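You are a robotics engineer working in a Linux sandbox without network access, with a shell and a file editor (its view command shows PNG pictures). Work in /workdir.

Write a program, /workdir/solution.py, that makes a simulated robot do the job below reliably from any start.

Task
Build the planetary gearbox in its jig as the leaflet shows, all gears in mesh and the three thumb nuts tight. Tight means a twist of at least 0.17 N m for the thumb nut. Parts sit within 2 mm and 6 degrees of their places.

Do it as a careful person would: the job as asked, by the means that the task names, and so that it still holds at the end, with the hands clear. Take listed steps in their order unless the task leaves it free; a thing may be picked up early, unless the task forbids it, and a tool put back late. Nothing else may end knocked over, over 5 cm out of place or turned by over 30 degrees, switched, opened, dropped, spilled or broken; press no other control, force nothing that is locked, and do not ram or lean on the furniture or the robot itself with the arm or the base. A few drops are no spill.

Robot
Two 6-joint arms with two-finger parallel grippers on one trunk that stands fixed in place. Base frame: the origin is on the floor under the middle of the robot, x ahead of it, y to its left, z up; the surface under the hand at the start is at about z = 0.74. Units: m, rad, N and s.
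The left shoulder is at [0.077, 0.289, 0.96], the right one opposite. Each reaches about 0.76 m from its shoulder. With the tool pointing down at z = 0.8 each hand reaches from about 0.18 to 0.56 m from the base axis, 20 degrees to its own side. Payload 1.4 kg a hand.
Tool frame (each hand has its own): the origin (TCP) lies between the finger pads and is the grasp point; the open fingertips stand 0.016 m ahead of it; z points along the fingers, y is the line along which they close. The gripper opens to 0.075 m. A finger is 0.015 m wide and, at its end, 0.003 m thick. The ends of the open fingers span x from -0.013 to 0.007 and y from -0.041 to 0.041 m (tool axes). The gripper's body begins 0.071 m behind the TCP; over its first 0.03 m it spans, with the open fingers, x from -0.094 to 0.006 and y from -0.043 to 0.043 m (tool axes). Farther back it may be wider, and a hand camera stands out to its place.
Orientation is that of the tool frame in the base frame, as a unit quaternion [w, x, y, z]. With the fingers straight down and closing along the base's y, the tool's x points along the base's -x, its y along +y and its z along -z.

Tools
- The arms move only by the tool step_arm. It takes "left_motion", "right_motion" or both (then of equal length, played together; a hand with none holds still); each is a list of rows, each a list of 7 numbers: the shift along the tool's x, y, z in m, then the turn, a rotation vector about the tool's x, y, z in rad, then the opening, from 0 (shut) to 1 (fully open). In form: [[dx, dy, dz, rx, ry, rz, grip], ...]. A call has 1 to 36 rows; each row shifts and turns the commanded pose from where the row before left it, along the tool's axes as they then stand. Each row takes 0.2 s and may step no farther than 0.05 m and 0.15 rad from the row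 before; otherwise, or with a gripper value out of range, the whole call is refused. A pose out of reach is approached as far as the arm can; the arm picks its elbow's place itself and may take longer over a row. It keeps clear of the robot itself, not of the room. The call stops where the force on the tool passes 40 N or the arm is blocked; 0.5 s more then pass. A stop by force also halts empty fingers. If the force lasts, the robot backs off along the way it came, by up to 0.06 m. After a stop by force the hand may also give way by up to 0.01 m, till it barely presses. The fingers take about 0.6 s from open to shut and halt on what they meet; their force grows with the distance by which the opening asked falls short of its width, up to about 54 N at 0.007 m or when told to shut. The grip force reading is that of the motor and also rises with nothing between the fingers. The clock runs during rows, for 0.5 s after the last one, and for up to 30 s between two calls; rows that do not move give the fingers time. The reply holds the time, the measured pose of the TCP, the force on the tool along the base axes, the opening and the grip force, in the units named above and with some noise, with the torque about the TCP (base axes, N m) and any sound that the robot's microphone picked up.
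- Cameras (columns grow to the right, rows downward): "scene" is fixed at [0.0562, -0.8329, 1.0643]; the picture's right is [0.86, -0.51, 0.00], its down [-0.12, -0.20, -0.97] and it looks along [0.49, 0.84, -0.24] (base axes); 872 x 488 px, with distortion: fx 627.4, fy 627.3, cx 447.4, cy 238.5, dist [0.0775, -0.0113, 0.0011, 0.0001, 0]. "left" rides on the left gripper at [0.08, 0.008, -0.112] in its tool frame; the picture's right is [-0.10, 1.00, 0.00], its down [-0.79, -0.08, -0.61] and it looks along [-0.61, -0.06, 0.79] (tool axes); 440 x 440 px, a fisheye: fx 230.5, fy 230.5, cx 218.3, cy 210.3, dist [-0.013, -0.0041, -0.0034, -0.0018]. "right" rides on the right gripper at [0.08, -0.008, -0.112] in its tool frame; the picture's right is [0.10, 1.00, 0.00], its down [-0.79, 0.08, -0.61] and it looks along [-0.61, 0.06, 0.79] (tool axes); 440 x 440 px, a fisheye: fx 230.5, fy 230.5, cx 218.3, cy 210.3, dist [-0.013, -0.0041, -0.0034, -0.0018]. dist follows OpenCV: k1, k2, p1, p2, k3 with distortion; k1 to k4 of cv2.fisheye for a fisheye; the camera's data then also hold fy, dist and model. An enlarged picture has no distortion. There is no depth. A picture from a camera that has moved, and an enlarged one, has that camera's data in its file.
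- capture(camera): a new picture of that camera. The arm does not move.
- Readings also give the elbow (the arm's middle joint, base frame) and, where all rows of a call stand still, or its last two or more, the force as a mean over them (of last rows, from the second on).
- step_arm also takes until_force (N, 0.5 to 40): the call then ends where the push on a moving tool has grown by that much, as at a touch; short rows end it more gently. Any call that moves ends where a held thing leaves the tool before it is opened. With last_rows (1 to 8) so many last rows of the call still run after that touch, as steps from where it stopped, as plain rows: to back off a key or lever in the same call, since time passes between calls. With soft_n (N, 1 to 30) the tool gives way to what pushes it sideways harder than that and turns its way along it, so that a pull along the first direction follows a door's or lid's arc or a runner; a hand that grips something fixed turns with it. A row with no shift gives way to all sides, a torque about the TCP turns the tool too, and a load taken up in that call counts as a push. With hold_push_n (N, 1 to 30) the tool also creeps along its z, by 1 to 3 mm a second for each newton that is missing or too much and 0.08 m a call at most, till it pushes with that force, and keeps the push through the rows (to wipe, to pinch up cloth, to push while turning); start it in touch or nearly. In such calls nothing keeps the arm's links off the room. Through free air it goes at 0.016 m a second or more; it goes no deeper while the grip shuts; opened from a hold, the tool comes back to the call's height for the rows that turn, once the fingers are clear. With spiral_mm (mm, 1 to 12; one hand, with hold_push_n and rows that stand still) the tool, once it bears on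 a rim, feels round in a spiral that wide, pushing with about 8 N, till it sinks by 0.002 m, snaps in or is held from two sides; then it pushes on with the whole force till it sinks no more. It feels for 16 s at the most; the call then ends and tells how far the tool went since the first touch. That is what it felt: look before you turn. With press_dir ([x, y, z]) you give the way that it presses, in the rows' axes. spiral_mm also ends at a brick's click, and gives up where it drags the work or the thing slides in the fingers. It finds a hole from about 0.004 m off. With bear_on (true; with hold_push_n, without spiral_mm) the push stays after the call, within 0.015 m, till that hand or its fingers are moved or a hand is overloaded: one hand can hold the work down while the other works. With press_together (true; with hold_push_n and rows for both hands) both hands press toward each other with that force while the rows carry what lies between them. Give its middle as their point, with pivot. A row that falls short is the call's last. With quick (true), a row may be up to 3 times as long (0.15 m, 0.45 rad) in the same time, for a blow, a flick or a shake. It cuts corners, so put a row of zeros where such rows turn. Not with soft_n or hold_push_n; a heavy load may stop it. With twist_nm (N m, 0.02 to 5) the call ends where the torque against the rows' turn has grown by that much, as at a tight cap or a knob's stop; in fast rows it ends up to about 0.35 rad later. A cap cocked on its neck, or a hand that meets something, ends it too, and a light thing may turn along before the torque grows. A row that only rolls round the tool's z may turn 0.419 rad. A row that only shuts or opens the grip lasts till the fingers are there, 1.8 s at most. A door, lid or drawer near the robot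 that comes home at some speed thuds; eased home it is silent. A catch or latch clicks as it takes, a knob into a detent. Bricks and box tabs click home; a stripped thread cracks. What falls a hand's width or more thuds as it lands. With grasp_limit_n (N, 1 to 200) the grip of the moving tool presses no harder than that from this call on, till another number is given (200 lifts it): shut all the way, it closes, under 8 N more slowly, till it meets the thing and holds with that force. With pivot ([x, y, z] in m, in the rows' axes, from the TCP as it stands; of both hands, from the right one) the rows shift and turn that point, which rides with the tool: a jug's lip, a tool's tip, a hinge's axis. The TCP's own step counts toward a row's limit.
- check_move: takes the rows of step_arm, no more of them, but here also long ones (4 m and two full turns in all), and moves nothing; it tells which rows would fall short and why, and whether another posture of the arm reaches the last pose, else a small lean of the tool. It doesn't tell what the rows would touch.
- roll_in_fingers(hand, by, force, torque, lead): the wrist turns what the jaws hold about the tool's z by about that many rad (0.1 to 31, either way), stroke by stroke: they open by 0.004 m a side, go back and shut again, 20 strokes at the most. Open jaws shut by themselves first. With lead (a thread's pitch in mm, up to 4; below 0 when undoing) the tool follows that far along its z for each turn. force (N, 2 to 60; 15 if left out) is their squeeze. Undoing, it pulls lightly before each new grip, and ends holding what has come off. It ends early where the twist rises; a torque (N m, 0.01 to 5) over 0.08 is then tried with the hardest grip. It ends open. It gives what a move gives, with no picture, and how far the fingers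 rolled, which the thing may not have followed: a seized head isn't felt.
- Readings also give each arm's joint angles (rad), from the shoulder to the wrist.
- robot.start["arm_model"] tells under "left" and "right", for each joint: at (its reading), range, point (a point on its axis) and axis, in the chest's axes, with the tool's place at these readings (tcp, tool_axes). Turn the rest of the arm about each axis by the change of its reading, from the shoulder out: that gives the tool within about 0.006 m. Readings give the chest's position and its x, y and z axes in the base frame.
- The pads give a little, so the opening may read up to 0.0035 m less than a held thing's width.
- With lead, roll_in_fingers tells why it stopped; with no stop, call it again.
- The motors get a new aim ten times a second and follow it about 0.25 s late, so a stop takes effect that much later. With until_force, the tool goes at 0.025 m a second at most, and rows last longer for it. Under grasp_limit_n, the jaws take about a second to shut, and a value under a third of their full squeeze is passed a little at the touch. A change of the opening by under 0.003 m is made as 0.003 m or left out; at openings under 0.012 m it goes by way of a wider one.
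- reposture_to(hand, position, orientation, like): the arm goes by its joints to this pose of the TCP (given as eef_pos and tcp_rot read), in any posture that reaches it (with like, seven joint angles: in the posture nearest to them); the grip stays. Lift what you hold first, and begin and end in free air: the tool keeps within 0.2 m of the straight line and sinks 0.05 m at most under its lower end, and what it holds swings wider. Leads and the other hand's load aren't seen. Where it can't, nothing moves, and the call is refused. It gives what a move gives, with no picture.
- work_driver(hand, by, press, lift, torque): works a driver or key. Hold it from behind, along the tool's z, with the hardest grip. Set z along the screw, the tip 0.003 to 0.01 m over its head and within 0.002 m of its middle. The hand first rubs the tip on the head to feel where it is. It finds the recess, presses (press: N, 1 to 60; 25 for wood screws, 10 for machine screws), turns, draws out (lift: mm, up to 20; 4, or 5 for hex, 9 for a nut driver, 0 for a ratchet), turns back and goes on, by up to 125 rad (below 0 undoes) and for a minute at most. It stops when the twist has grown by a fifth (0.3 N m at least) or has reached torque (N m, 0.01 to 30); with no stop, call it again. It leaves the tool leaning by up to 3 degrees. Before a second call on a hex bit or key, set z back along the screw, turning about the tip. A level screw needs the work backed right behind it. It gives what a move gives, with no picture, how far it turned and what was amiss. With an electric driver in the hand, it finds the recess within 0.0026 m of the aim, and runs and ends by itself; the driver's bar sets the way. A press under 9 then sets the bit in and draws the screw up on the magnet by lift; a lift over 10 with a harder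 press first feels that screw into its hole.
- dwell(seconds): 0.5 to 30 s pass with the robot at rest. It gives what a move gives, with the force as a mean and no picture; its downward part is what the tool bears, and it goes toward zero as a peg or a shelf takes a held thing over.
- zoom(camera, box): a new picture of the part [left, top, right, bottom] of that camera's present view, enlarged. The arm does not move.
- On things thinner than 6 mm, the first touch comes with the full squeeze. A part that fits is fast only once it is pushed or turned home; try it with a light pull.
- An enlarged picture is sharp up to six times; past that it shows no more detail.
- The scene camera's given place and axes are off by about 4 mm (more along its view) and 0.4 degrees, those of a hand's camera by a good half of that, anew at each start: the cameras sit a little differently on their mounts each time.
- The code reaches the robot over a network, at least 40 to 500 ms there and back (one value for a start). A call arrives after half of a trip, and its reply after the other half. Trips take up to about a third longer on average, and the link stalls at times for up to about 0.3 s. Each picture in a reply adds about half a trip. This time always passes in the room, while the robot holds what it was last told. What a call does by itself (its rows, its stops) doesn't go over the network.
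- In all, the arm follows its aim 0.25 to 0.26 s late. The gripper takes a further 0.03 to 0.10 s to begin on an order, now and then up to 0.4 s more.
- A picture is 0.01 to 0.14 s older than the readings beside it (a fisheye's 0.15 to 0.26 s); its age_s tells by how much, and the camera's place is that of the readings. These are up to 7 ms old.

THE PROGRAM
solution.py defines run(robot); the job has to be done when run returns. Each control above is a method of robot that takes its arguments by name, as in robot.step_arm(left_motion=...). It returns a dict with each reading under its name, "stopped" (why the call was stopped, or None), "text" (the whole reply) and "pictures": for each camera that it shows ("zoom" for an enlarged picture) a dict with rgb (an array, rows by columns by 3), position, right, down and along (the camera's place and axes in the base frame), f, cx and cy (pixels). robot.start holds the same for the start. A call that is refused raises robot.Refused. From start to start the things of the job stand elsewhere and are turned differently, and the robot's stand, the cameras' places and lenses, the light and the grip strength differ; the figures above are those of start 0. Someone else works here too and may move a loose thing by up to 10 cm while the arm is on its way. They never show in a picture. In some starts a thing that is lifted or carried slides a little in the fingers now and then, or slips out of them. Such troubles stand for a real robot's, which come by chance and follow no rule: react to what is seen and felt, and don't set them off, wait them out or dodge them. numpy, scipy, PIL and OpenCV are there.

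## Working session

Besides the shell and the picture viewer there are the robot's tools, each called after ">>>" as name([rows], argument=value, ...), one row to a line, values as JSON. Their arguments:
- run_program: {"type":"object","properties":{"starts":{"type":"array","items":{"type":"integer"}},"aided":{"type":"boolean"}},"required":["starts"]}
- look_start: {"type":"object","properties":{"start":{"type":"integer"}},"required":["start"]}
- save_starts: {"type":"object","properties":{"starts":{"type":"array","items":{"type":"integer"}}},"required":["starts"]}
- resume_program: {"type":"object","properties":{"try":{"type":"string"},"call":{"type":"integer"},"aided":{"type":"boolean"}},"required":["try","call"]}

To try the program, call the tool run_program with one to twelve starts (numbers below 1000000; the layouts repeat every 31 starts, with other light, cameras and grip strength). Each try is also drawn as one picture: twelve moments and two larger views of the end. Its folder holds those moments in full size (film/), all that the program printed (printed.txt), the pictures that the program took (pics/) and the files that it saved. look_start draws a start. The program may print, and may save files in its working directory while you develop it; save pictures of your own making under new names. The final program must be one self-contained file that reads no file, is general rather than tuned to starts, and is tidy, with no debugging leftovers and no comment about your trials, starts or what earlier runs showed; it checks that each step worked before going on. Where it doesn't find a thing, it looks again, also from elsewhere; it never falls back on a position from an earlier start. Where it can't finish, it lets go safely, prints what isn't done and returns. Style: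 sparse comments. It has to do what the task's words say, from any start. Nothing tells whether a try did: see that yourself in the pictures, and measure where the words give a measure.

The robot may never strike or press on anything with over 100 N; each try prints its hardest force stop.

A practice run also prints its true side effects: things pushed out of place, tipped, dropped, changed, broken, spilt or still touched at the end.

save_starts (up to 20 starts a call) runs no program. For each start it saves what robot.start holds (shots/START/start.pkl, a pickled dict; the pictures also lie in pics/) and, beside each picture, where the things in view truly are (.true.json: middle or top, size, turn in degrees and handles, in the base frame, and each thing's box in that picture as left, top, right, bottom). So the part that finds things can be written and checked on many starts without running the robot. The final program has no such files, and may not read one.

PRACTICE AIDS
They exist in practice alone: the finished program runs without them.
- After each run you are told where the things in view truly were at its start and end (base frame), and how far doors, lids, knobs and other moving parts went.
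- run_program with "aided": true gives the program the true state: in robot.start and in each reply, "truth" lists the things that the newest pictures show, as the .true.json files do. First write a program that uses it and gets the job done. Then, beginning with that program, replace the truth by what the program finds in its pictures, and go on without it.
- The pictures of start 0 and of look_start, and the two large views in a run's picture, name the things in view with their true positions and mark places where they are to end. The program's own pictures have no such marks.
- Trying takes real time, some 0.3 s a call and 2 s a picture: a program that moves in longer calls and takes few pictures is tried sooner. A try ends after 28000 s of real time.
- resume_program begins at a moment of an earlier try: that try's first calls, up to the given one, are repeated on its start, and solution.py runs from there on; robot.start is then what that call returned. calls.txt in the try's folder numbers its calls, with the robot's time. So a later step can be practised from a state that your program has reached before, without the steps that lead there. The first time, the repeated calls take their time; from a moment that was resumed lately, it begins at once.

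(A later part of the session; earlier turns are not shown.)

```bash
cd /workdir && cat src/a_geom.py src/b_mesh.py src/c_parts.py
```

```text
"""Builds the two-stage planetary gearbox in its jig, guided by the hand cameras."""
import itertools

import cv2
import numpy as np
from scipy.spatial.transform import Rotation

MM = 1e-3
DEG = np.pi / 180
EX, EY, EZ = np.eye(3)


class Trouble(Exception):
    """A step did not work out."""


# ---------------------------------------------------------------- rigid motions

def rot(v):
    return Rotation.from_rotvec(np.array(v, float).reshape(-1, 3)).as_matrix().reshape(np.shape(v) + (3,))


def rotvec(R):
    return Rotation.from_matrix(np.array(R).reshape(-1, 3, 3)).as_rotvec().reshape(np.shape(R)[:-1])


def pose(R=np.eye(3), p=(0, 0, 0)):
    T = np.zeros(np.broadcast_shapes(np.shape(R)[:-2], np.shape(p)[:-1]) + (4, 4))
    T[..., :3, :3], T[..., :3, 3], T[..., 3, 3] = R, p, 1
    return T


def inv(T):
    R = T[..., :3, :3].swapaxes(-1, -2)
    return pose(R, -(R @ T[..., :3, 3:])[..., 0])


def shift(x=0.0, y=0.0, z=0.0):
    return pose(p=(x, y, z))


def about(axis, angle):
    return rot(np.multiply.outer(angle, axis))


def spin(angle):
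    return pose(about(EZ, angle))


def raised(T, height):
    return shift(z=height) @ T


def apply(T, points):
    return points @ T[:3, :3].T + T[:3, 3]


def moved(T, step):
    """T shifted by step[:3] and turned about its own origin by step[3:], in the outer axes."""
    return pose(rot(step[..., 3:]) @ T[..., :3, :3], T[..., :3, 3] + step[..., :3])


def between(A, B):
    turn = rotvec(B[..., :3, :3] @ A[..., :3, :3].swapaxes(-1, -2))
    return np.concatenate([B[..., :3, 3] - A[..., :3, 3], turn], -1)


def norm(v):
    return np.linalg.norm(v, axis=-1)


def unit(v):
    return v / np.maximum(norm(v), 1e-12)[..., None]


def wrap(angle, period=2 * np.pi):
    return (angle + period / 2) % period - period / 2


def tilt_of(T):
    return np.arccos(np.clip(T[..., 2, 2], -1, 1))


def yaw_of(T):
    return np.arctan2(T[..., 1, 0] - T[..., 0, 1], T[..., 0, 0] + T[..., 1, 1])


def aligning(a, b):
    """The least rotation that takes direction a to b."""
    axis = np.cross(a, b)
    angle = np.arctan2(norm(axis), np.dot(a, b))
    if norm(axis) < 1e-9:
        axis = np.cross(a, EX if abs(a[0]) < 0.9 else EY)
    return rot(unit(axis) * angle)


def polar(radius, angle):
    return np.stack([radius * np.cos(angle), radius * np.sin(angle)], -1)


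def leeway(shift_mm, tilt_deg, turn_deg, rise_mm=None):
    """How far a pose may be off, per axis."""
    rise_mm = shift_mm if rise_mm is None else rise_mm
    return np.array([shift_mm * MM, shift_mm * MM, rise_mm * MM, tilt_deg * DEG, tilt_deg * DEG, turn_deg * DEG])


def pointing(heading, pitch):
    """A tool that points down, leans by pitch toward the heading, and closes across it."""
    return about(EZ, heading) @ about(EY, -np.asarray(pitch)) @ np.diag([-1.0, 1, -1])


# ---------------------------------------------------------------- meshes (sizes in mm)

def circle(radius, n=24, at=(0, 0), phase=0.0):
    return polar(radius, phase + np.arange(n) * 2 * np.pi / n) + at


def polygon(apothem, sides, n, at=(0, 0), phase=0.0):
    """A regular polygon given by n points, with a flat facing the phase."""
    angle = np.arange(n) * 2 * np.pi / n
    return polar(apothem / np.cos(wrap(angle, 2 * np.pi / sides)), angle + phase) + at


def mirrored(half, turn=0.0):
    half = np.array(half, float)
    return np.vstack([half * (1, -1), half[::-1]]) @ rot(EZ * turn)[:2, :2].T


def solid(*rings, skin='body'):
    """A closed surface through (outline, z) rings: up the outside, down the inside."""
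    return np.array([np.c_[o, np.full(len(o), z)] for o, z in rings]) * MM, skin


def capped(*rings, skin='body'):
    first, last = [(o * 0 + o.mean(0), z) for o, z in (rings[0], rings[-1])]
    return solid(first, *rings, last, skin=skin)


def turned(profile, at=(0, 0), skin='body', n=24):
    return solid(*[(circle(r, n, at), z) for r, z in profile], skin=skin)


def slab(outline, z0, z1, skin='body'):
    return capped((outline, z0), (outline, z1), skin=skin)


def box(x0, x1, y0, y1, z0, z1, skin='body', turn=0.0):
    corners = np.array([(x0, y0), (x1, y0), (x1, y1), (x0, y1)], float)
    return slab(corners @ rot(EZ * turn)[:2, :2].T, z0, z1, skin)


def pin(radius, z0, z1, chamfer, at=(0, 0), skin='steel'):
    return turned([(0, z0), (radius, z0), (radius, z1 - chamfer), (radius - chamfer, z1), (0, z1)], at, skin)


def holed(outer, hole, chamfer, height):
    middle = outer.mean(0)
    mouth = middle + (hole - middle) * (1 + chamfer / np.linalg.norm(hole - middle, axis=1).min())
    return solid((mouth, 0), (outer, 0), (outer, height), (mouth, height), (hole, height - chamfer), (hole, chamfer))


def ragged(counts):
    """For groups of the given sizes: each member's group and its place in it."""
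    group = np.repeat(np.arange(len(counts)), counts)
    return group, np.arange(len(group)) - np.repeat(np.cumsum(counts) - counts, counts)


class Mesh:
    def __init__(self, solids):
        points, quads, edges, sides, skins, rounded = [], [], [], [], [], []
        for rings, skin in solids:
            r, n = rings.shape[:2]
            i = np.arange(r * n).reshape(r, n)
            after, above = np.roll(i, -1, 1), np.roll(i, -1, 0)
            base = sum(map(len, points))
            points.append(rings.reshape(-1, 3))
            quads.append(base + np.stack([i, after, np.roll(after, -1, 0), above], -1).reshape(-1, 4))
            edges += [base + np.stack([i, other], -1).reshape(-1, 2) for other in (after, above)]
            sides += [base + np.stack([i, np.roll(i, 1, axis)], -1).reshape(-1, 2) for axis in (0, 1)]
            skins += [skin] * (r * n)
            rounded += [False] * (r * n) + [n > 10] * (r * n)
        self.points, self.quads, self.skins = np.vstack(points), np.vstack(quads), np.array(skins)
        corners = self.points[self.quads]
        area = np.cross(corners[:, 2] - corners[:, 0], corners[:, 3] - corners[:, 1]) / 2
        real = np.linalg.norm(area, axis=1) > 1e-11
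        self.normals, self.middles = unit(area) * real[:, None], corners.mean(1)
        edges, sides = np.vstack(edges), np.vstack(sides)
        bend = np.einsum('ij,ij->i', self.normals[sides[:, 0]], self.normals[sides[:, 1]])
        length = np.linalg.norm(self.points[edges[:, 0]] - self.points[edges[:, 1]], axis=1)
        keep = (length > 1e-5) & (bend < 0.9999) & real[sides].all(1)
        self.edges, self.sides = edges[keep], sides[keep]
        self.sharp = (bend < np.where(rounded, 0.55, 0.85))[keep]
        self.middle = self.points.mean(0)
        self.radius = np.linalg.norm(self.points - self.middle, axis=1).max()

    def surface(self, spacing):
        """Points all over the surface, one to each cube of that size."""
        a, b, c, d = self.points[self.quads].transpose(1, 0, 2)
        across, along = (np.ceil(np.maximum(np.linalg.norm(p, axis=1), np.linalg.norm(q, axis=1)) / spacing * 1.3).astype(int) + 1
                         for p, q in ((b - a, c - d), (d - a, c - b)))
        k, place = ragged(across * along)
        u = (place % across[k] / np.maximum(across[k] - 1, 1))[:, None]
        v = (place // across[k] / np.maximum(along[k] - 1, 1))[:, None]
        points = (a[k] * (1 - u) + b[k] * u) * (1 - v) + (d[k] * (1 - u) + c[k] * u) * v
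        return points[np.unique(np.round(points / spacing) @ (1, 1e4, 1e8), return_index=True)[1]]


# ---------------------------------------------------------------- the kit

TABLE, BOARD, PLATE = 0.740, 0.754, 0.778
THIRDS = np.arange(3) * 120 * DEG
STUD_CIRCLE, PIN_CIRCLE = 52, 24
STUD_TOP = 54 * MM


def teeth(full, end, count, height, chamfer):
    turns = np.arange(count) * 2 * np.pi / count
    return [capped((mirrored(end, a), 0), (mirrored(full, a), chamfer), (mirrored(full, a), height - chamfer),
                   (mirrored(end, a), height)) for a in turns]


def gear(height):
    full = [(8.8, 1.38), (10.75, 1.6), (11.96, 1.36), (13.6, 0.47)]
    end = [(8.8, 0.8), (10.25, 0.58), (11.26, 0.43), (12.53, 0.24)]
    return teeth(full, end, 12, height, 1.2) + [holed(circle(9.54), polygon(3.11, 12, 24), 0.7, height)]


def hexagon(apothem, z0, z1, chamfer):
    outline = circle(apothem / np.cos(30 * DEG), 6, phase=30 * DEG)
    return capped((outline, z0), (outline, z1 - chamfer), (outline * (1 - chamfer / apothem), z1))


def carrier_arms():
    return [s for a in THIRDS for s in (slab(mirrored([(8.5, 6), (27.5, 6), (30.5, 3)], a), 0, 4.45),
                                        pin(3, 3, 16.2, 1.15, polar(PIN_CIRCLE, a)))]


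def eyes(height):
    return [s for a in THIRDS for s in (
        holed(circle(8, 16, polar(STUD_CIRCLE, a), a), polygon(3.3, 8, 16, polar(STUD_CIRCLE, a), a), 0.85, height),
        box(42, 47, -5.6, 5.6, 0, height, turn=a))]


def ring_solids(height=19.3):
    outer, root = (circle(r, 36, phase=5 * DEG) for r in (44.6, 38.45))
    return (teeth([(34.36, 0.72), (39, 2.07)], [(35.5, 0.2), (39, 1.2)], 36, height, 1.45) + eyes(height)
            + [solid((root, 0), (outer, 0), (outer, height), (root, height))])


def nut_solids():
    knob, core = circle(1, 84) * (11.8 + 0.6 * np.cos(np.arange(84) * np.pi / 3))[:, None], circle(4.1, 84)
    return [solid((core, 4.1), (knob, 4.1), (knob, 14), (core, 14)),
            turned([(4.1, 0), (7.5, 0), (7.5, 5), (4.1, 5)]),
            turned([(3.9, -0.05), (4.2, -0.05), (4.2, 14.05), (3.9, 14.05), (3.15, 13.3), (3.15, 0.7)], skin='brass')]


def base_solids():
    square = circle(1, 48)
    square *= 62 / np.abs(square).max(1, keepdims=True)
    bore = [(circle(r, 48), z) for r, z in ((14.7, 0), (14.15, -0.6), (14.15, -6), (7.8, -6), (7.8, -23.7))]
    blocks = [box(*xy, -23.7, -15.3, turn=k * 90 * DEG) for k in range(4)
              for xy in ((62.3, 70.2, 48.4, 70.2), (48.4, 62.8, 62.3, 70.2))]
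    studs = [pin(2.8, 0, STUD_TOP / MM, 1, polar(STUD_CIRCLE, a)) for a in THIRDS]
    return [solid((square, -23.7), (square, 0), *bore)] + blocks + studs


class Grip:
    """Where two pads can hold a part: the middle, the closing line, the width and the heights they touch."""

    def __init__(self, at, angle, width, low, high, cost=0.0):
        self.at, self.angle, self.cost = np.array(at) * MM, angle * DEG, cost
        self.width, self.low, self.high = width * MM, low * MM, high * MM


class Kind:
    """A sort of part. It looks the same order times in a turn, and rights itself from a tilt of steady degrees."""

    def __init__(self, name, colour, solids, order, grips, steady, flips=False):
        self.name, self.colour, self.mesh, self.order, self.grips = name, colour, Mesh(solids), order, grips
        self.steady = steady * DEG
        self.bottom, self.top = self.mesh.points[:, 2].min(), self.mesh.points[:, 2].max()
        self.turns = spin(2 * np.pi * np.arange(order) / order)
        self.flips, self.over = flips, pose(rot(EX * np.pi), EZ * self.top)
        self.symmetries = np.concatenate([self.turns, self.turns @ self.over]) if flips else self.turns
        self.cloud = self.mesh.surface(1 * MM)
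        self.grasps = self.aspects = None

    def upward(self, T):
        return T @ self.over if self.flips and T[2, 2] < 0 else T


def across(at, angle, *sizes, **cost):
    return [Grip(at, angle + half, *sizes, **cost) for half in (0, 180)]


def carrier_grips():
    return (across((9.25, 0), 0, 42.5, 0, 4.45) + across((6, 10.4), -30, 47.6, 4.45, 15, cost=0.5)
            + across((17, 0), 90, 12, 0, 4.45, cost=0.5))


BASE = Mesh(base_solids())
STANDS = Mesh([pin(radius, -24, height - 24, 0.3, at) for at, radius, height in (
    ((-26, -112), 6, 5), ((73, -150), 9.5, 21), ((-10, -197.5), 7, 10), ((73, -278.5), 7, 12))])
BEARING = Kind('bearing', 'blue', [
    turned([(12.5, 0), (13.5, 0), (14, 0.5), (14, 7.5), (13.5, 8), (12.5, 8)], skin='steel', n=36),
    turned([(6.7, 0), (8.4, 0), (8.4, 8), (6.7, 8), (6.05, 7.35), (6.05, 0.65)], skin='steel', n=36),
    turned([(8.2, 0.2), (12.7, 0.2), (12.7, 7.8), (8.2, 7.8)], n=36)], 24, [Grip((0, 0), 0, 28, 0, 8)], 50, flips=True)
OUTPUT_CARRIER = Kind('output carrier', 'green', carrier_arms() + [
    slab(circle(12, 20), 0, 4.45), pin(2.5, 3, 14.75, 1.1),
    turned([(0, -20), (4.9, -20), (5.9, -19), (5.9, 1), (0, 1)])], 3, carrier_grips(), 5)
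MIDDLE_SUN = Kind('middle sun', 'yellow', gear(13) + [hexagon(6, 9, 18, 0.8), pin(2.5, 17, 28, 1)], 6,
                  [Grip((0, 0), a, 26.5, 0, 13) for a in (15, 45)], 42)
PLANET = Kind('planet', 'orange', gear(12), 12, [Grip((0, 0), 15, 26.5, 0, 12)], 48, flips=True)
RING = Kind('ring', 'blue', ring_solids(), 3,
            [g for a in range(20, 101, 10) for g in across(polar(39.5, a * DEG), a, 10.2, 0, 19.3)], 25, flips=True)
MIDDLE_CARRIER = Kind('middle carrier', 'white', carrier_arms() + [holed(circle(12), polygon(6.17, 6, 24), 0.8, 4.45)], 3,
                      carrier_grips(), 30)
INPUT_SUN = Kind('input sun', 'red', gear(13) + [pin(6.05, 9, 21.4, 0.3, skin='body'), hexagon(5, 20, 32, 1)], 6,
                 [Grip((0, 0), a, 26.5, 0, 13) for a in (15, 45)] + [Grip((0, 0), 0, 10, 21.4, 31, cost=1.0)], 38)
SPIDER = Kind('spider', 'teal', eyes(5.5) + [holed(circle(14.6), polygon(6.3, 12, 24), 0.9, 5.5)]
              + [box(10, 44.5, -7, 7, 0, 5.5, turn=a) for a in THIRDS], 3,
              [g for r in (22, 27, 33) for g in across((r, 0), 90, 14, 0, 5.5, cost=r / 30)], 25, flips=True)
NUT = Kind('thumb nut', 'black', nut_solids(), 14, [Grip((0, 0), 180 / 14, 24.2, 4.1, 14)], 30)
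CRANK = Kind('crank', 'purple', [
    holed(circle(10.5, phase=30 * DEG), polygon(5.2, 6, 24, phase=30 * DEG), 0.8, 10),
    slab(mirrored([(8, 6.5), (32.1, 6.5), (36.1, 3.1)]), 0, 6.4), pin(6.27, 5, 29, 1.8, (29, 0), 'body')], 1,
    across((0, 0), 90, 21, 0, 10) + across((16, 0), 90, 13, 0, 6.4, cost=0.5)
    + [g for a in range(0, 180, 20) for g in across((29, 0), a, 12.5, 8, 27, cost=1.5)], 22)
KIT = {BEARING: 1, OUTPUT_CARRIER: 1, MIDDLE_SUN: 1, PLANET: 6, RING: 2, MIDDLE_CARRIER: 1, INPUT_SUN: 1,
       SPIDER: 1, NUT: 3, CRANK: 1}


class Part:
    def __init__(self, kind, T):
        self.kind, self.mesh, self.T = kind, kind.mesh, T

    @property
    def middle(self):
        return apply(self.T, self.mesh.middle)


# ---------------------------------------------------------------- the hand's shape, in tool axes

SPAN = 0.075
FINGER = [(-58, -90, 4.2, 27.8, 20), (-40, -60, 3.2, 20.3, 14), (-27, -45, 2.4, 14.8, 8),
          (-9.3, -29.6, 1.4, 7.4, 5), (6, -14.5, 0.55, 4.6, 3.5), (16, -3.2, 0, 2.9, 2.9)]


def finger_solids(width):
    """FINGER lists, for each z: the back edge's x, the inner face's y, and the outer y in front and behind."""
    sections = [(np.array([(back, inner), (6.5, inner), (6.5, front), (back, behind)]) + (0, width / MM / 2), z)
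                for z, back, inner, front, behind in FINGER]
    return [capped(*sections), capped(*[(o[::-1] * (1, -1), z) for o, z in sections])]


PALM = Mesh([box(-98, 9, -66, 66, -84, -57), pin(40, -215, -80, 1, (-44, 0))])
CAMERA_POD = Mesh([box(66, 102, -24, 24, -136, -96)])
```

```bash
cd /workdir && cat src/e_arm.py src/f_space.py src/g_bench.py
```

```text
# ---------------------------------------------------------------- arms

UPPER_ARM, FOREARM, ELBOW_BEND, WRIST = 0.264, 0.2523, 0.2403, 0.0739
HAND = np.array([0.044, 0, 0.1663])
LOWEST = np.array([-2.583, -1.536, 0.38, -1.536, 0.035, -2.059])
HIGHEST = np.array([3.019, 2.059, 2.85, 1.536, 3.107, 2.059])
# Expected size of an arm's errors: joint zeros, the place and turn of its foot, the turn of its camera.
ERRORS = np.r_[np.array([1.5, 1.5, 1.5, 3, 3, 3]) * DEG, leeway(2.5, 0.5, 0.1), np.full(3, 0.3 * DEG)]


class Arm:
    """Poses are true ones in the base frame; 'read' and 'aim' are in the terms of the motors."""

    def __init__(self, robot, name):
        self.robot, self.name, self.side = robot, name, 1 if name == 'right' else -1
        self.shoulder = np.array(robot.start['chest position']) + (0.06, -0.3 * self.side, 0)
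        self.errors, self.sightings = np.zeros(len(ERRORS)), []
        self.take(robot.start)
        self.aim, self.opening, self.pending = self.read, self.width, []
        self.lens = robot.start['pictures'][name]
        self.given_mount = self.seat = inv(self.read) @ camera_pose(self.lens)
        self.load, self.in_hand = None, None

    def take(self, reply):
        w, x, y, z = reply[self.name + '_tcp_rot']
        self.read = pose(Rotation.from_quat([x, y, z, w]).as_matrix(), reply[self.name + '_eef_pos'])
        self.joints = np.delete(reply[self.name + '_joint angles'], 2)
        self.width = reply[self.name + '_width']
        self.force, self.torque = (np.array(reply[self.name + key]) for key in ('_wrist_force', '_ft_torque'))
        self.stopped = reply['stopped']

    def forward(self, q):
        q = np.moveaxis(q, -1, 0)
        lower, pitch = q[1] + q[2] - ELBOW_BEND, q[1] + q[2] + q[3]
        out = 0.02 + UPPER_ARM * np.sin(q[1]) + FOREARM * np.sin(lower) + WRIST * np.sin(pitch)
        up = UPPER_ARM * np.cos(q[1]) + FOREARM * np.cos(lower) + WRIST * np.cos(pitch)
        wrist = np.concatenate([polar(out, self.side * q[0]), up[..., None]], -1)
        R = (about(EZ, self.side * q[0]) @ about(EY, pitch) @ about(EX, self.side * (q[4] - np.pi / 2))
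             @ about(EZ, self.side * q[5]))
        return pose(R, self.shoulder + wrist + R @ HAND)

    def inverse(self, T):
        wrist = T[..., :3, 3] - T[..., :3, :3] @ HAND - self.shoulder
        heading = np.arctan2(wrist[..., 1], wrist[..., 0])
        M = about(EZ, -heading) @ T[..., :3, :3]
        pitch = np.arctan2(M[..., 0, 2], M[..., 2, 2]) % (2 * np.pi)
        out, up = norm(wrist[..., :2]) - 0.02 - WRIST * np.sin(pitch), wrist[..., 2] - WRIST * np.cos(pitch)
        fold = np.arccos(np.clip((out ** 2 + up ** 2 - UPPER_ARM ** 2 - FOREARM ** 2) / (2 * UPPER_ARM * FOREARM), -1, 1))
        lean = np.arctan2(out, up) - np.arctan2(FOREARM * np.sin(fold), UPPER_ARM + FOREARM * np.cos(fold))
        return np.stack([self.side * heading, lean, fold + ELBOW_BEND, pitch - lean - fold - ELBOW_BEND,
                         np.pi / 2 - self.side * np.arcsin(np.clip(M[..., 1, 2], -1, 1)),
                         self.side * np.arctan2(M[..., 1, 0], M[..., 1, 1])], -1)

    def foot(self, errors):
        return moved(pose(p=self.shoulder), errors[6:12]) @ pose(p=-self.shoulder)

    def true_pose(self, q, errors=None):
        errors = self.errors if errors is None else errors
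        return self.foot(errors) @ self.forward(q + errors[:6])

    def joints_for(self, T):
        return self.inverse(inv(self.foot(self.errors)) @ T) - self.errors[:6]

    def slack(self, T):
        """How far the joints stay from their limits at these poses; below zero is out of reach."""
        q = self.joints_for(T)
        return np.minimum(q - LOWEST, HIGHEST - q).min(-1)

    @property
    def pose(self):
        return self.true_pose(self.joints) @ inv(self.forward(self.joints)) @ self.read

    @property
    def mount(self):
        return pose(rot(self.errors[12:])) @ self.seat

    # motion

    def play(self, aims, wait=True, **options):
        """Sends rows that lead through these poses; without wait they are kept for the next call."""
        for aim in aims:
            self.pending.append((self.aim, aim, self.opening))
            self.aim = aim
        while wait and self.pending:
            starts, ends, openings = map(np.array, zip(*self.pending[:36]))
            del self.pending[:36]
            steps = inv(starts) @ ends
            rows = np.c_[steps[:, :3, 3], rotvec(steps[:, :3, :3]), np.clip(openings / SPAN, 0, 1)]
            self.take(self.robot.step_arm(**{self.name + '_motion': rows.tolist()}, **options))
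            if self.stopped:
                way = np.concatenate([moved(starts, between(starts, ends) * s) for s in np.linspace(0, 1, 11)])
                self.aim, self.pending = way[np.argmin(norm(between(way, self.read) / leeway(10, 5, 5)))], []
                self.resync(norm(between(self.aim, self.read) / leeway(3, 2, 2)) > 1)

    def resync(self, share):
        """Takes the command to be nearer to the reading, so that the next move makes up for the difference."""
        self.aim = moved(self.aim, between(self.aim, self.read) * share)

    def follow(self, path, pace=0.03, turn=0.13, ease=True, wait=True, **options):
        """Runs along the joint angles given as a function of 0..1, at so many m and rad a row."""
        dense = self.forward(path(np.linspace(0, 1, 41)))
        steps = between(dense[:-1], dense[1:])
        lead = between(dense[0], self.aim)
        need = max(norm(steps[:, :3]).max() * 40 / pace, norm(steps[:, 3:]).max() * 40 / turn)
        need += max(norm(lead[:3]) / pace, norm(lead[3:]) / turn)
        speed = np.r_[0.5, np.ones(int(need)), 0.5, [0.15, 0] * wait] if ease else np.ones(int(need) + 1)
        s = np.cumsum(speed) / speed.sum()
        self.play(moved(self.forward(path(s)), np.outer(1 - s, lead)), wait, **options)

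    @property
    def goal(self):
        return self.true_pose(self.inverse(self.aim))

    def line(self, T, pace=0.02, **options):
        start = self.goal
        if self.slack(T) < -0.03:
            raise Trouble('a pose is out of reach')
        self.follow(lambda s: self.joints_for(moved(start, np.outer(s, between(start, T)))), pace, **options)

    def swing(self, T, **options):
        start, end = self.inverse(self.aim), self.joints_for(T)
        self.follow(lambda s: start + np.outer(s, end - start), 0.045, **options)

    def settle(self, T, within, rise, tries=3):
        """Corrects for the soft joints until the tool is at T."""
        for _ in range(tries):
            off = between(T, self.pose)
            if norm(off[:2]) < within and abs(off[2]) < rise and norm(off[3:]) < 1 * DEG:
                return
            self.resync(0.6)
            self.line(T, ease=False)

    def lower(self, T, push=7):
        """Goes down to T unless something is in the way, and tells how far above it the tool ends."""
        deeper = 0.0
        for _ in range(3):
            self.line(raised(T, -deeper), 0.005, ease=False, until_force=push)
            height = self.pose[2, 3] - T[2, 3]
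            if self.stopped or height < 1 * MM or self.force[2] > push:
                break
            deeper += min(height, 3 * MM)
        return height

    def grip(self, opening, squeeze=None, wait=True):
        self.opening = opening
        self.play([self.aim], wait, **({'grasp_limit_n': squeeze} if squeeze else {}))

    # pictures

    def look(self, point, radius):
        X = apply(inv(self.pose @ self.mount), np.asarray(point))
        angle = np.arctan2(norm(X[:2]), X[2])
        spot = (self.lens['cx'], self.lens['cy']) + unit(X[:2]) * self.lens['f'] * angle
        size = np.array(self.lens['rgb'].shape[1::-1])
        half = int(np.clip(self.lens['f'] * np.arctan(radius / norm(X)), size[0] / 12, size[0] * 0.36))
        spot = np.clip(np.round(spot), half, size - half)
        picture = self.robot.zoom(camera=self.name, box=[int(v) for v in (*(spot - half), *(spot + half))])['pictures']['zoom']
        read = camera_pose(picture) @ inv(self.given_mount)
        tool = self.true_pose(self.joints) @ inv(self.forward(self.joints)) @ read
        view = View(picture['rgb'], picture['f'], picture['cx'], picture['cy'], tool @ self.mount)
        view.tool, view.joints = tool, self.joints
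        view.slip = inv(self.forward(self.joints)) @ read
        hand = view.cover([(Mesh(finger_solids(self.width)), tool), (PALM, tool)])
        view.hand = cv2.erode(depth_of(hand), np.ones((7, 7)))
        return view

    def find_fingers(self, view):
        """Corrects the camera's place on the hand by the picture of the fingers."""
        fingers, free = Mesh(finger_solids(self.width)), leeway(3, 0.05, 0.05)
        cover = depth_of(view.cover([(PALM, view.tool)]))
        starts = slides(view, fingers, view.tool, edge_maps(view, 2), 30, 2, cover)
        best = max((fit([view], fingers, T, free, (12, 8, 5, 3), [cover]) for _, T in starts), key=lambda f: f.score)
        if best.score > 0.4:
            self.seat = pose(p=-(inv(view.tool) @ best.T)[:3, 3]) @ self.seat
        return best.score > 0.4


def camera_pose(picture):
    axes = np.array([picture['right'], picture['down'], picture['along']]).T
    return pose(Rotation.from_matrix(axes).as_matrix(), picture['position'])


def calibrate(arms, jig):
    """Finds the arms' errors and the jig's place from all sightings of the jig."""
    n = len(ERRORS)

    def jig_at(x):
        return pose(about(EZ, x[-1]), (x[-3], x[-2], PLATE))

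    def misses(x):
        rows = [x[:-3] / np.tile(ERRORS, len(arms))]
        for k, arm in enumerate(arms):
            if arm.sightings:
                errors = x[k * n:k * n + n]
                joints, slips, seen = map(np.array, zip(*arm.sightings))
                found = arm.true_pose(joints, errors) @ slips @ pose(rot(errors[12:])) @ arm.seat @ seen
                miss = between(found, jig_at(x)) / leeway(0.7, 0.2, 0.2)
                rows.append((miss / (1 + (miss ** 2).mean(1, keepdims=True) / 9) ** 0.25).ravel())
        return np.concatenate(rows)

    x = np.concatenate([arm.errors for arm in arms] + [jig[:2, 3], [yaw_of(jig)]])
    for _ in range(8):
        now = misses(x)
        slopes = np.array([(misses(x + d) - now) / 1e-6 for d in np.eye(len(x)) * 1e-6]).T
        step = np.linalg.lstsq(slopes, -now, rcond=None)[0]
        x += step
        if np.abs(step).max() < 2e-4:
            break
    for k, arm in enumerate(arms):
        arm.errors = x[k * n:k * n + n]
    return jig_at(x)


# ---------------------------------------------------------------- free space and grasps

def hand_points():
    """Points on the shut hand, which way each moves as it opens, and which belong to the fingertips."""
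    fingers = Mesh(finger_solids(0.02))
    tips, rest = fingers.surface(2.2 * MM), fingers.surface(7 * MM)
    tips, rest = tips[tips[:, 2] > -6 * MM], rest[rest[:, 2] <= -6 * MM]
    body = np.vstack([PALM.surface(16 * MM), CAMERA_POD.surface(13 * MM)])
    sway = np.r_[np.sign(tips[:, 1]), np.sign(rest[:, 1]), np.zeros(len(body))][:, None] * EY / 2
    zone = np.repeat([0, 1, 2], [len(tips), len(rest), len(body)])
    return (np.vstack([tips, rest, body]) - sway * 0.02).astype(np.float32), sway.astype(np.float32), zone


HAND_POINTS, HAND_SWAY, HAND_ZONE = hand_points()


def disc(radius):
    return cv2.getStructuringElement(cv2.MORPH_ELLIPSE, (2 * radius + 1,) * 2)


class Relief:
    """The height of everything on the table, in cells of 1 mm, grown for the tips, the fingers and the hand."""
    CORNER = np.array([0.0, -0.8], np.float32)

    def __init__(self, ground, clouds):
        self.heights = ground.copy()
        for points in clouds:
            np.maximum.at(self.heights, self.cells(points), points[:, 2].astype(np.float32))
        near = cv2.dilate(self.heights, disc(2))
        middle = cv2.dilate(near, disc(2))
        self.layers = np.stack([near + 0.7 * MM, middle + 2 * MM, cv2.dilate(middle, np.ones((13, 13))) + 6 * MM])

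    @classmethod
    def cells(cls, points):
        index = ((points[..., :2] - cls.CORNER) / MM + 0.5).astype(int)
        return index[..., 0].clip(0, 999), index[..., 1].clip(0, 1599)

    def clearance(self, Ts, points, zones):
        """For each pose: how high the lowest of the points is above what lies under it."""
        found = []
        for chunk in np.array_split(Ts.astype(np.float32), len(Ts) // 150 + 1):
            P = points @ chunk[:, :3, :3].swapaxes(1, 2) + chunk[:, None, :3, 3]
            found.append((P[..., 2] - self.layers[(zones, *self.cells(P))]).min(1))
        return np.concatenate(found)

    def hand_clearance(self, Ts, widths):
        widths, room = np.broadcast_to(widths, len(Ts)), np.zeros(len(Ts))
        for width in np.unique(widths):
            room[widths == width] = self.clearance(Ts[widths == width], HAND_POINTS + HAND_SWAY * np.float32(width), HAND_ZONE)
        return room


def pad_points():
    x, z = np.meshgrid(np.arange(-20, 6.6, 0.5), np.arange(0, 16.1, 0.5))
    on = (x >= np.interp(z, [f[0] for f in FINGER], [f[1] for f in FINGER])) & (np.hypot(x - 1.6, z - 16) < 14)
    return np.c_[x[on], 0 * x[on], z[on]] * MM


class Grasps:
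    """All ways to hold a kind of part, short of its symmetries: the tool's poses in its axes, widths and costs."""

    def __init__(self, kind):
        pad, found = pad_points(), []
        corner = kind.cloud.min(0) - 4 * MM
        filled = np.zeros(((kind.cloud.max(0) - corner) / MM).astype(int) + 6, bool)
        filled[tuple(np.round((kind.cloud - corner) / MM).astype(int).T)] = True
        for grip, pitch in itertools.product(kind.grips, np.arange(-140, 141, 7) * DEG):
            R = pointing(grip.angle - 90 * DEG, pitch)
            touch = pad @ R.T
            if abs(pitch) < 65 * DEG:
                floors = {max(grip.high - depth * MM, grip.low + 2 * MM) for depth in (12, 8, 5.5, 4)}
                if grip.high - grip.low < 7 * MM:
                    floors = {grip.low + 0.5 * MM, grip.low - 2.5 * MM}
                lifts = [floor - touch[:, 2].min() for floor in floors]
            else:
                lifts = [(grip.low + grip.high) / 2 - touch[:, 2].mean()]
            for lift in lifts:
                on = (touch[:, 2] + lift < grip.high) & (touch[:, 2] + lift > grip.low)
                area = on.sum() / 4
                if area > 15:
                    T = pose(R, np.r_[grip.at - touch[on, :2].mean(0), lift])
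                    P = np.vstack([apply(T, HAND_POINTS + HAND_SWAY * (grip.width + gap * MM)) for gap in (3.5, 10)])
                    index = np.round((P - corner) / MM).astype(int)
                    if not filled[tuple(index[((index >= 0) & (index < filled.shape)).all(1)].T)].any():
                        found.append((T, grip.width, grip.cost + 60 / area))
        self.T, self.width, self.cost = map(np.array, zip(*found))
        alone = Relief(np.full((1000, 1600), -1, np.float32), [kind.cloud + 0.5 * EX])
        self.lifts_off = alone.hand_clearance(shift(0.5) @ self.T, self.width + 8 * MM) > 0


def grasps_of(kind):
    kind.grasps = kind.grasps or Grasps(kind)
    return kind.grasps


def posture_cost(arm, Ts):
    """What speaks against working at these poses; inf where the arm cannot."""
    slack = np.minimum(arm.slack(Ts), arm.slack(raised(Ts, 0.06)))
    lean = np.arccos(np.clip(-Ts[..., 2, 2], -1, 1))
    return np.where(slack > 0.08, 0.25 / np.maximum(slack, 0.08) + (lean / (40 * DEG)) ** 2, np.inf)


# ---------------------------------------------------------------- the bench: what is where, and moving over it

FIXTURE = np.vstack([BASE.surface(1.5 * MM), STANDS.surface(1.5 * MM)])


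class Bench:
    def __init__(self, robot):
        self.robot = robot
        self.arms = [Arm(robot, 'left'), Arm(robot, 'right')]
        self.jig = shift(0.52, 0, PLATE)
        self.loose, self.built, self.clutter = [], [], []
        self.ground = self.busy = None

    def other(self, arm):
        return self.arms[arm is self.arms[0]]

    def lay_ground(self):
        x, y = np.meshgrid(np.arange(1000, dtype=np.float32) * MM, np.arange(1600, dtype=np.float32) * MM - 0.8, indexing='ij')
        back = inv(self.jig).astype(np.float32)
        u, v = (back[k, 0] * x + back[k, 1] * y + back[k, 3] for k in (0, 1))
        self.ground = np.where((np.abs(u) < 0.135) & (np.abs(v) < 0.35), BOARD, TABLE).astype(np.float32)
        leaflet = (u > 0.16) & (np.abs(v) < 0.27)
        self.ground[leaflet] = np.minimum(TABLE + (u[leaflet] - 0.16) * 1.9, 1.01)
        self.ground[x < 0.14] = 0.93
        self.ground[x < 0.08] = 1.3

    def relief(self, without=None, extra=()):
        clouds = [apply(self.jig, FIXTURE)] + self.clutter
        clouds += [apply(p.T, p.kind.cloud) for p in [*self.loose, *extra]]
        clouds += [apply(self.jig @ p.T, p.kind.cloud) for p in self.built if p is not without]
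        return Relief(self.ground, clouds)

    def clear(self, arm, Ts, relief):
        """How high the hand and its load stay above everything at these poses."""
        room = relief.hand_clearance(Ts, arm.opening if arm.load is None else arm.width)
        if arm.load:
            points = apply(arm.in_hand, arm.load.kind.cloud[::15])
            room = np.minimum(room, relief.clearance(Ts, points, np.full(len(points), 2)))
        return room

    def travel(self, arm, T, relief=None):
        """Rises, crosses over and comes down to T."""
        relief = relief or self.relief()
        self.park(self.other(arm), relief)
        self.busy = arm
        self.cross(arm, T, relief)

    def cross(self, arm, T, relief):
        here = arm.goal
        for level in np.arange(min(here[2, 3], T[2, 3]), 1.1, 0.015):
            ends = [raised(P, max(0, level - P[2, 3])) for P in (here, T)]
            start, end = (arm.joints_for(P) for P in ends)
            way = np.array([arm.true_pose(start + (end - start) * s) for s in np.linspace(0, 1, 25)])
            if self.clear(arm, way, relief).min() > min(0.014, *self.clear(arm, np.array([raised(here, 0.02), raised(T, 0.02)]), relief)):
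                break
        sinks = ends[1][2, 3] > T[2, 3]
        if ends[0][2, 3] > here[2, 3] + 2 * MM:
            arm.line(ends[0], 0.03, wait=False)
        arm.swing(ends[1], wait=not sinks)
        if sinks:
            arm.line(T, 0.025)
        if arm.stopped:
            raise Trouble('the %s arm was stopped on its way' % arm.name)
        arm.resync(1 if norm(between(arm.aim, arm.read)[:3]) > 4 * MM else 0.3)

    def park(self, arm, relief=None):
        home = pose(pointing(0, 0), (0.27, -0.44 * arm.side, 1.0))
        if norm(between(arm.pose, home)[:3]) > 0.06:
            self.cross(arm, home, relief or self.relief())

    def viewpoints(self, arm, point, distance, relief, leans=(0,), margin=0.02):
        """Poses from which the camera sees the point clear of the fingers, with their costs."""
        facing = np.arctan2(*(point - arm.shoulder)[1::-1])
        grid = np.array(list(itertools.product(np.arange(-100, 101, 20), np.arange(-14, 50, 7), leans))) * DEG
        R = pointing(facing + grid[:, 0], grid[:, 1]) @ about(EX, grid[:, 2])
        Ts = pose(R, point - R @ (arm.mount[:3, 3] + distance * unit(np.array([-0.14, 0, 1]))))
        Ts = Ts[arm.slack(Ts) > 0.1]
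        if len(Ts):
            Ts = Ts[relief.hand_clearance(Ts, SPAN) > margin]
        sight = unit((Ts @ arm.mount)[:, :3, 3] - point)
        return Ts, sight, 0.1 / arm.slack(Ts) + 3 * (1 - sight[:, 2])

    def view_of(self, point, distance, radius, unlike=(), arms=None):
        """Goes to a good place to see the point from, unlike the given views, and looks."""
        relief, options = self.relief(), []
        for arm in arms or self.arms:
            for farther in (0, 0.05, 0.12):
                Ts, sight, cost = self.viewpoints(arm, point, distance + farther, relief)
                for view in unlike:
                    cost += 4 * np.exp(-(1 - sight @ unit(view.T[:3, 3] - point)) / 0.08)
                cost += farther * 15 + norm(between(Ts, arm.pose) * (2, 2, 2, 0.3, 0.3, 0.3))
                options += [(c, arm, T) for c, T in zip(cost, Ts)]
        if not options:
            raise Trouble('no place to look from')
        _, arm, T = min(options, key=lambda o: o[0])
        arm.opening = SPAN
        self.travel(arm, T, relief)
        return arm, arm.look(point, radius)

    # the jig

    def hidden(self, view, arm, jig, without=(), base=False):
        """The depth of whatever may stand in front of a thing in this view."""
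        bodies = [(p.mesh, jig @ p.T) for p in self.built if p not in without] + [(BASE, jig)] * base
        if arm.load and arm.load not in without:
            bodies.append((arm.load.mesh, view.tool @ arm.in_hand))
        return np.minimum(view.hand, cv2.erode(depth_of(view.cover(bodies)), np.ones((3, 3))))

    def fit_jig(self, arm, view, starts, reach):
        cover, maps = self.hidden(view, arm, self.jig), edge_maps(view, 2.5)
        found = sorted((c for T in starts for c in slides(view, BASE, T, maps, reach, 3, cover)), key=lambda c: -c[0])
        fits = [fit([view], BASE, T, leeway(20, 5, 5), (14, 10, 6, 3), [cover]) for _, T in found[:4]]
        return max(fits, key=lambda f: f.score, default=Fit(self.jig, 0, 0, None))

    def note_jig(self, arm, view, T):
        arm.sightings.append((view.joints, view.slip, inv(view.T) @ T))
        self.jig = calibrate(self.arms, self.jig)

    def find_jig(self, arm):
        for k, y in enumerate((0, -0.1, 0.1, -0.2, 0.2)):
            middle = np.array([0.52, y - 0.03, PLATE])
            arm.opening = SPAN
            arm.swing(pose(pointing(0.6 * arm.side, 0.25), (0.41, middle[1] - 0.08 * arm.side, 0.99)))
            view = arm.look(middle, 0.2)
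            turns = np.arange(-8, 9, 4) if k == 0 else np.arange(-45, 45, 5)
            starts = [pose(about(EZ, a * DEG), middle + (dx, dy, 0)) for a in turns for dx in (-0.06, 0.06) for dy in (-0.07, 0.07)]
            found = self.fit_jig(arm, view, starts, 60)
            found = max((fit([view], BASE, found.T @ spin(a * 90 * DEG), leeway(5, 2, 2), (6, 3), [view.hand]) for a in range(4)),
                        key=lambda f: f.score)
            if found.score > 0.5:
                self.jig = found.T
                return self.note_jig(arm, view, found.T)
        raise Trouble('the jig is not to be seen')

    def learn_arm(self, arm):
        """Looks at the jig in many postures, which tells where the arm's readings are off."""
        self.park(self.other(arm))
        self.find_jig(arm)
        self.lay_ground()
        relief = self.relief()
        Ts = np.concatenate([self.viewpoints(arm, self.jig[:3, 3], d, relief, (-15, 0, 15), 0.06)[0] for d in (0.25, 0.31)])
        Ts = Ts[(Ts[:, 2, 2] < -0.75) & (arm.slack(Ts) > 0.2)]
        joints, chosen = arm.joints_for(Ts), [arm.joints]
        for _ in range(8):
            chosen.append(joints[np.argmax(norm(joints[:, None] - np.array(chosen)).min(1))])
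        chosen, fingers_seen = chosen[1:], False
        while chosen:
            q = chosen.pop(int(np.argmin(norm(np.array(chosen) - arm.joints))))
            arm.opening = SPAN if fingers_seen else 0.045
            self.cross(arm, arm.true_pose(q), relief)
            if not fingers_seen:
                fingers_seen = arm.find_fingers(arm.look(apply(arm.pose, EZ * -0.004), 0.05))
            view = arm.look(self.jig[:3, 3], 0.125)
            found = self.fit_jig(arm, view, [self.jig @ spin(a * DEG) for a in (-3, 0, 3)], 48)
            if found.score > 0.5:
                self.note_jig(arm, view, found.T)
        if len(arm.sightings) < 4 or not fingers_seen:
            raise Trouble('the %s camera shows too little' % arm.name)
```

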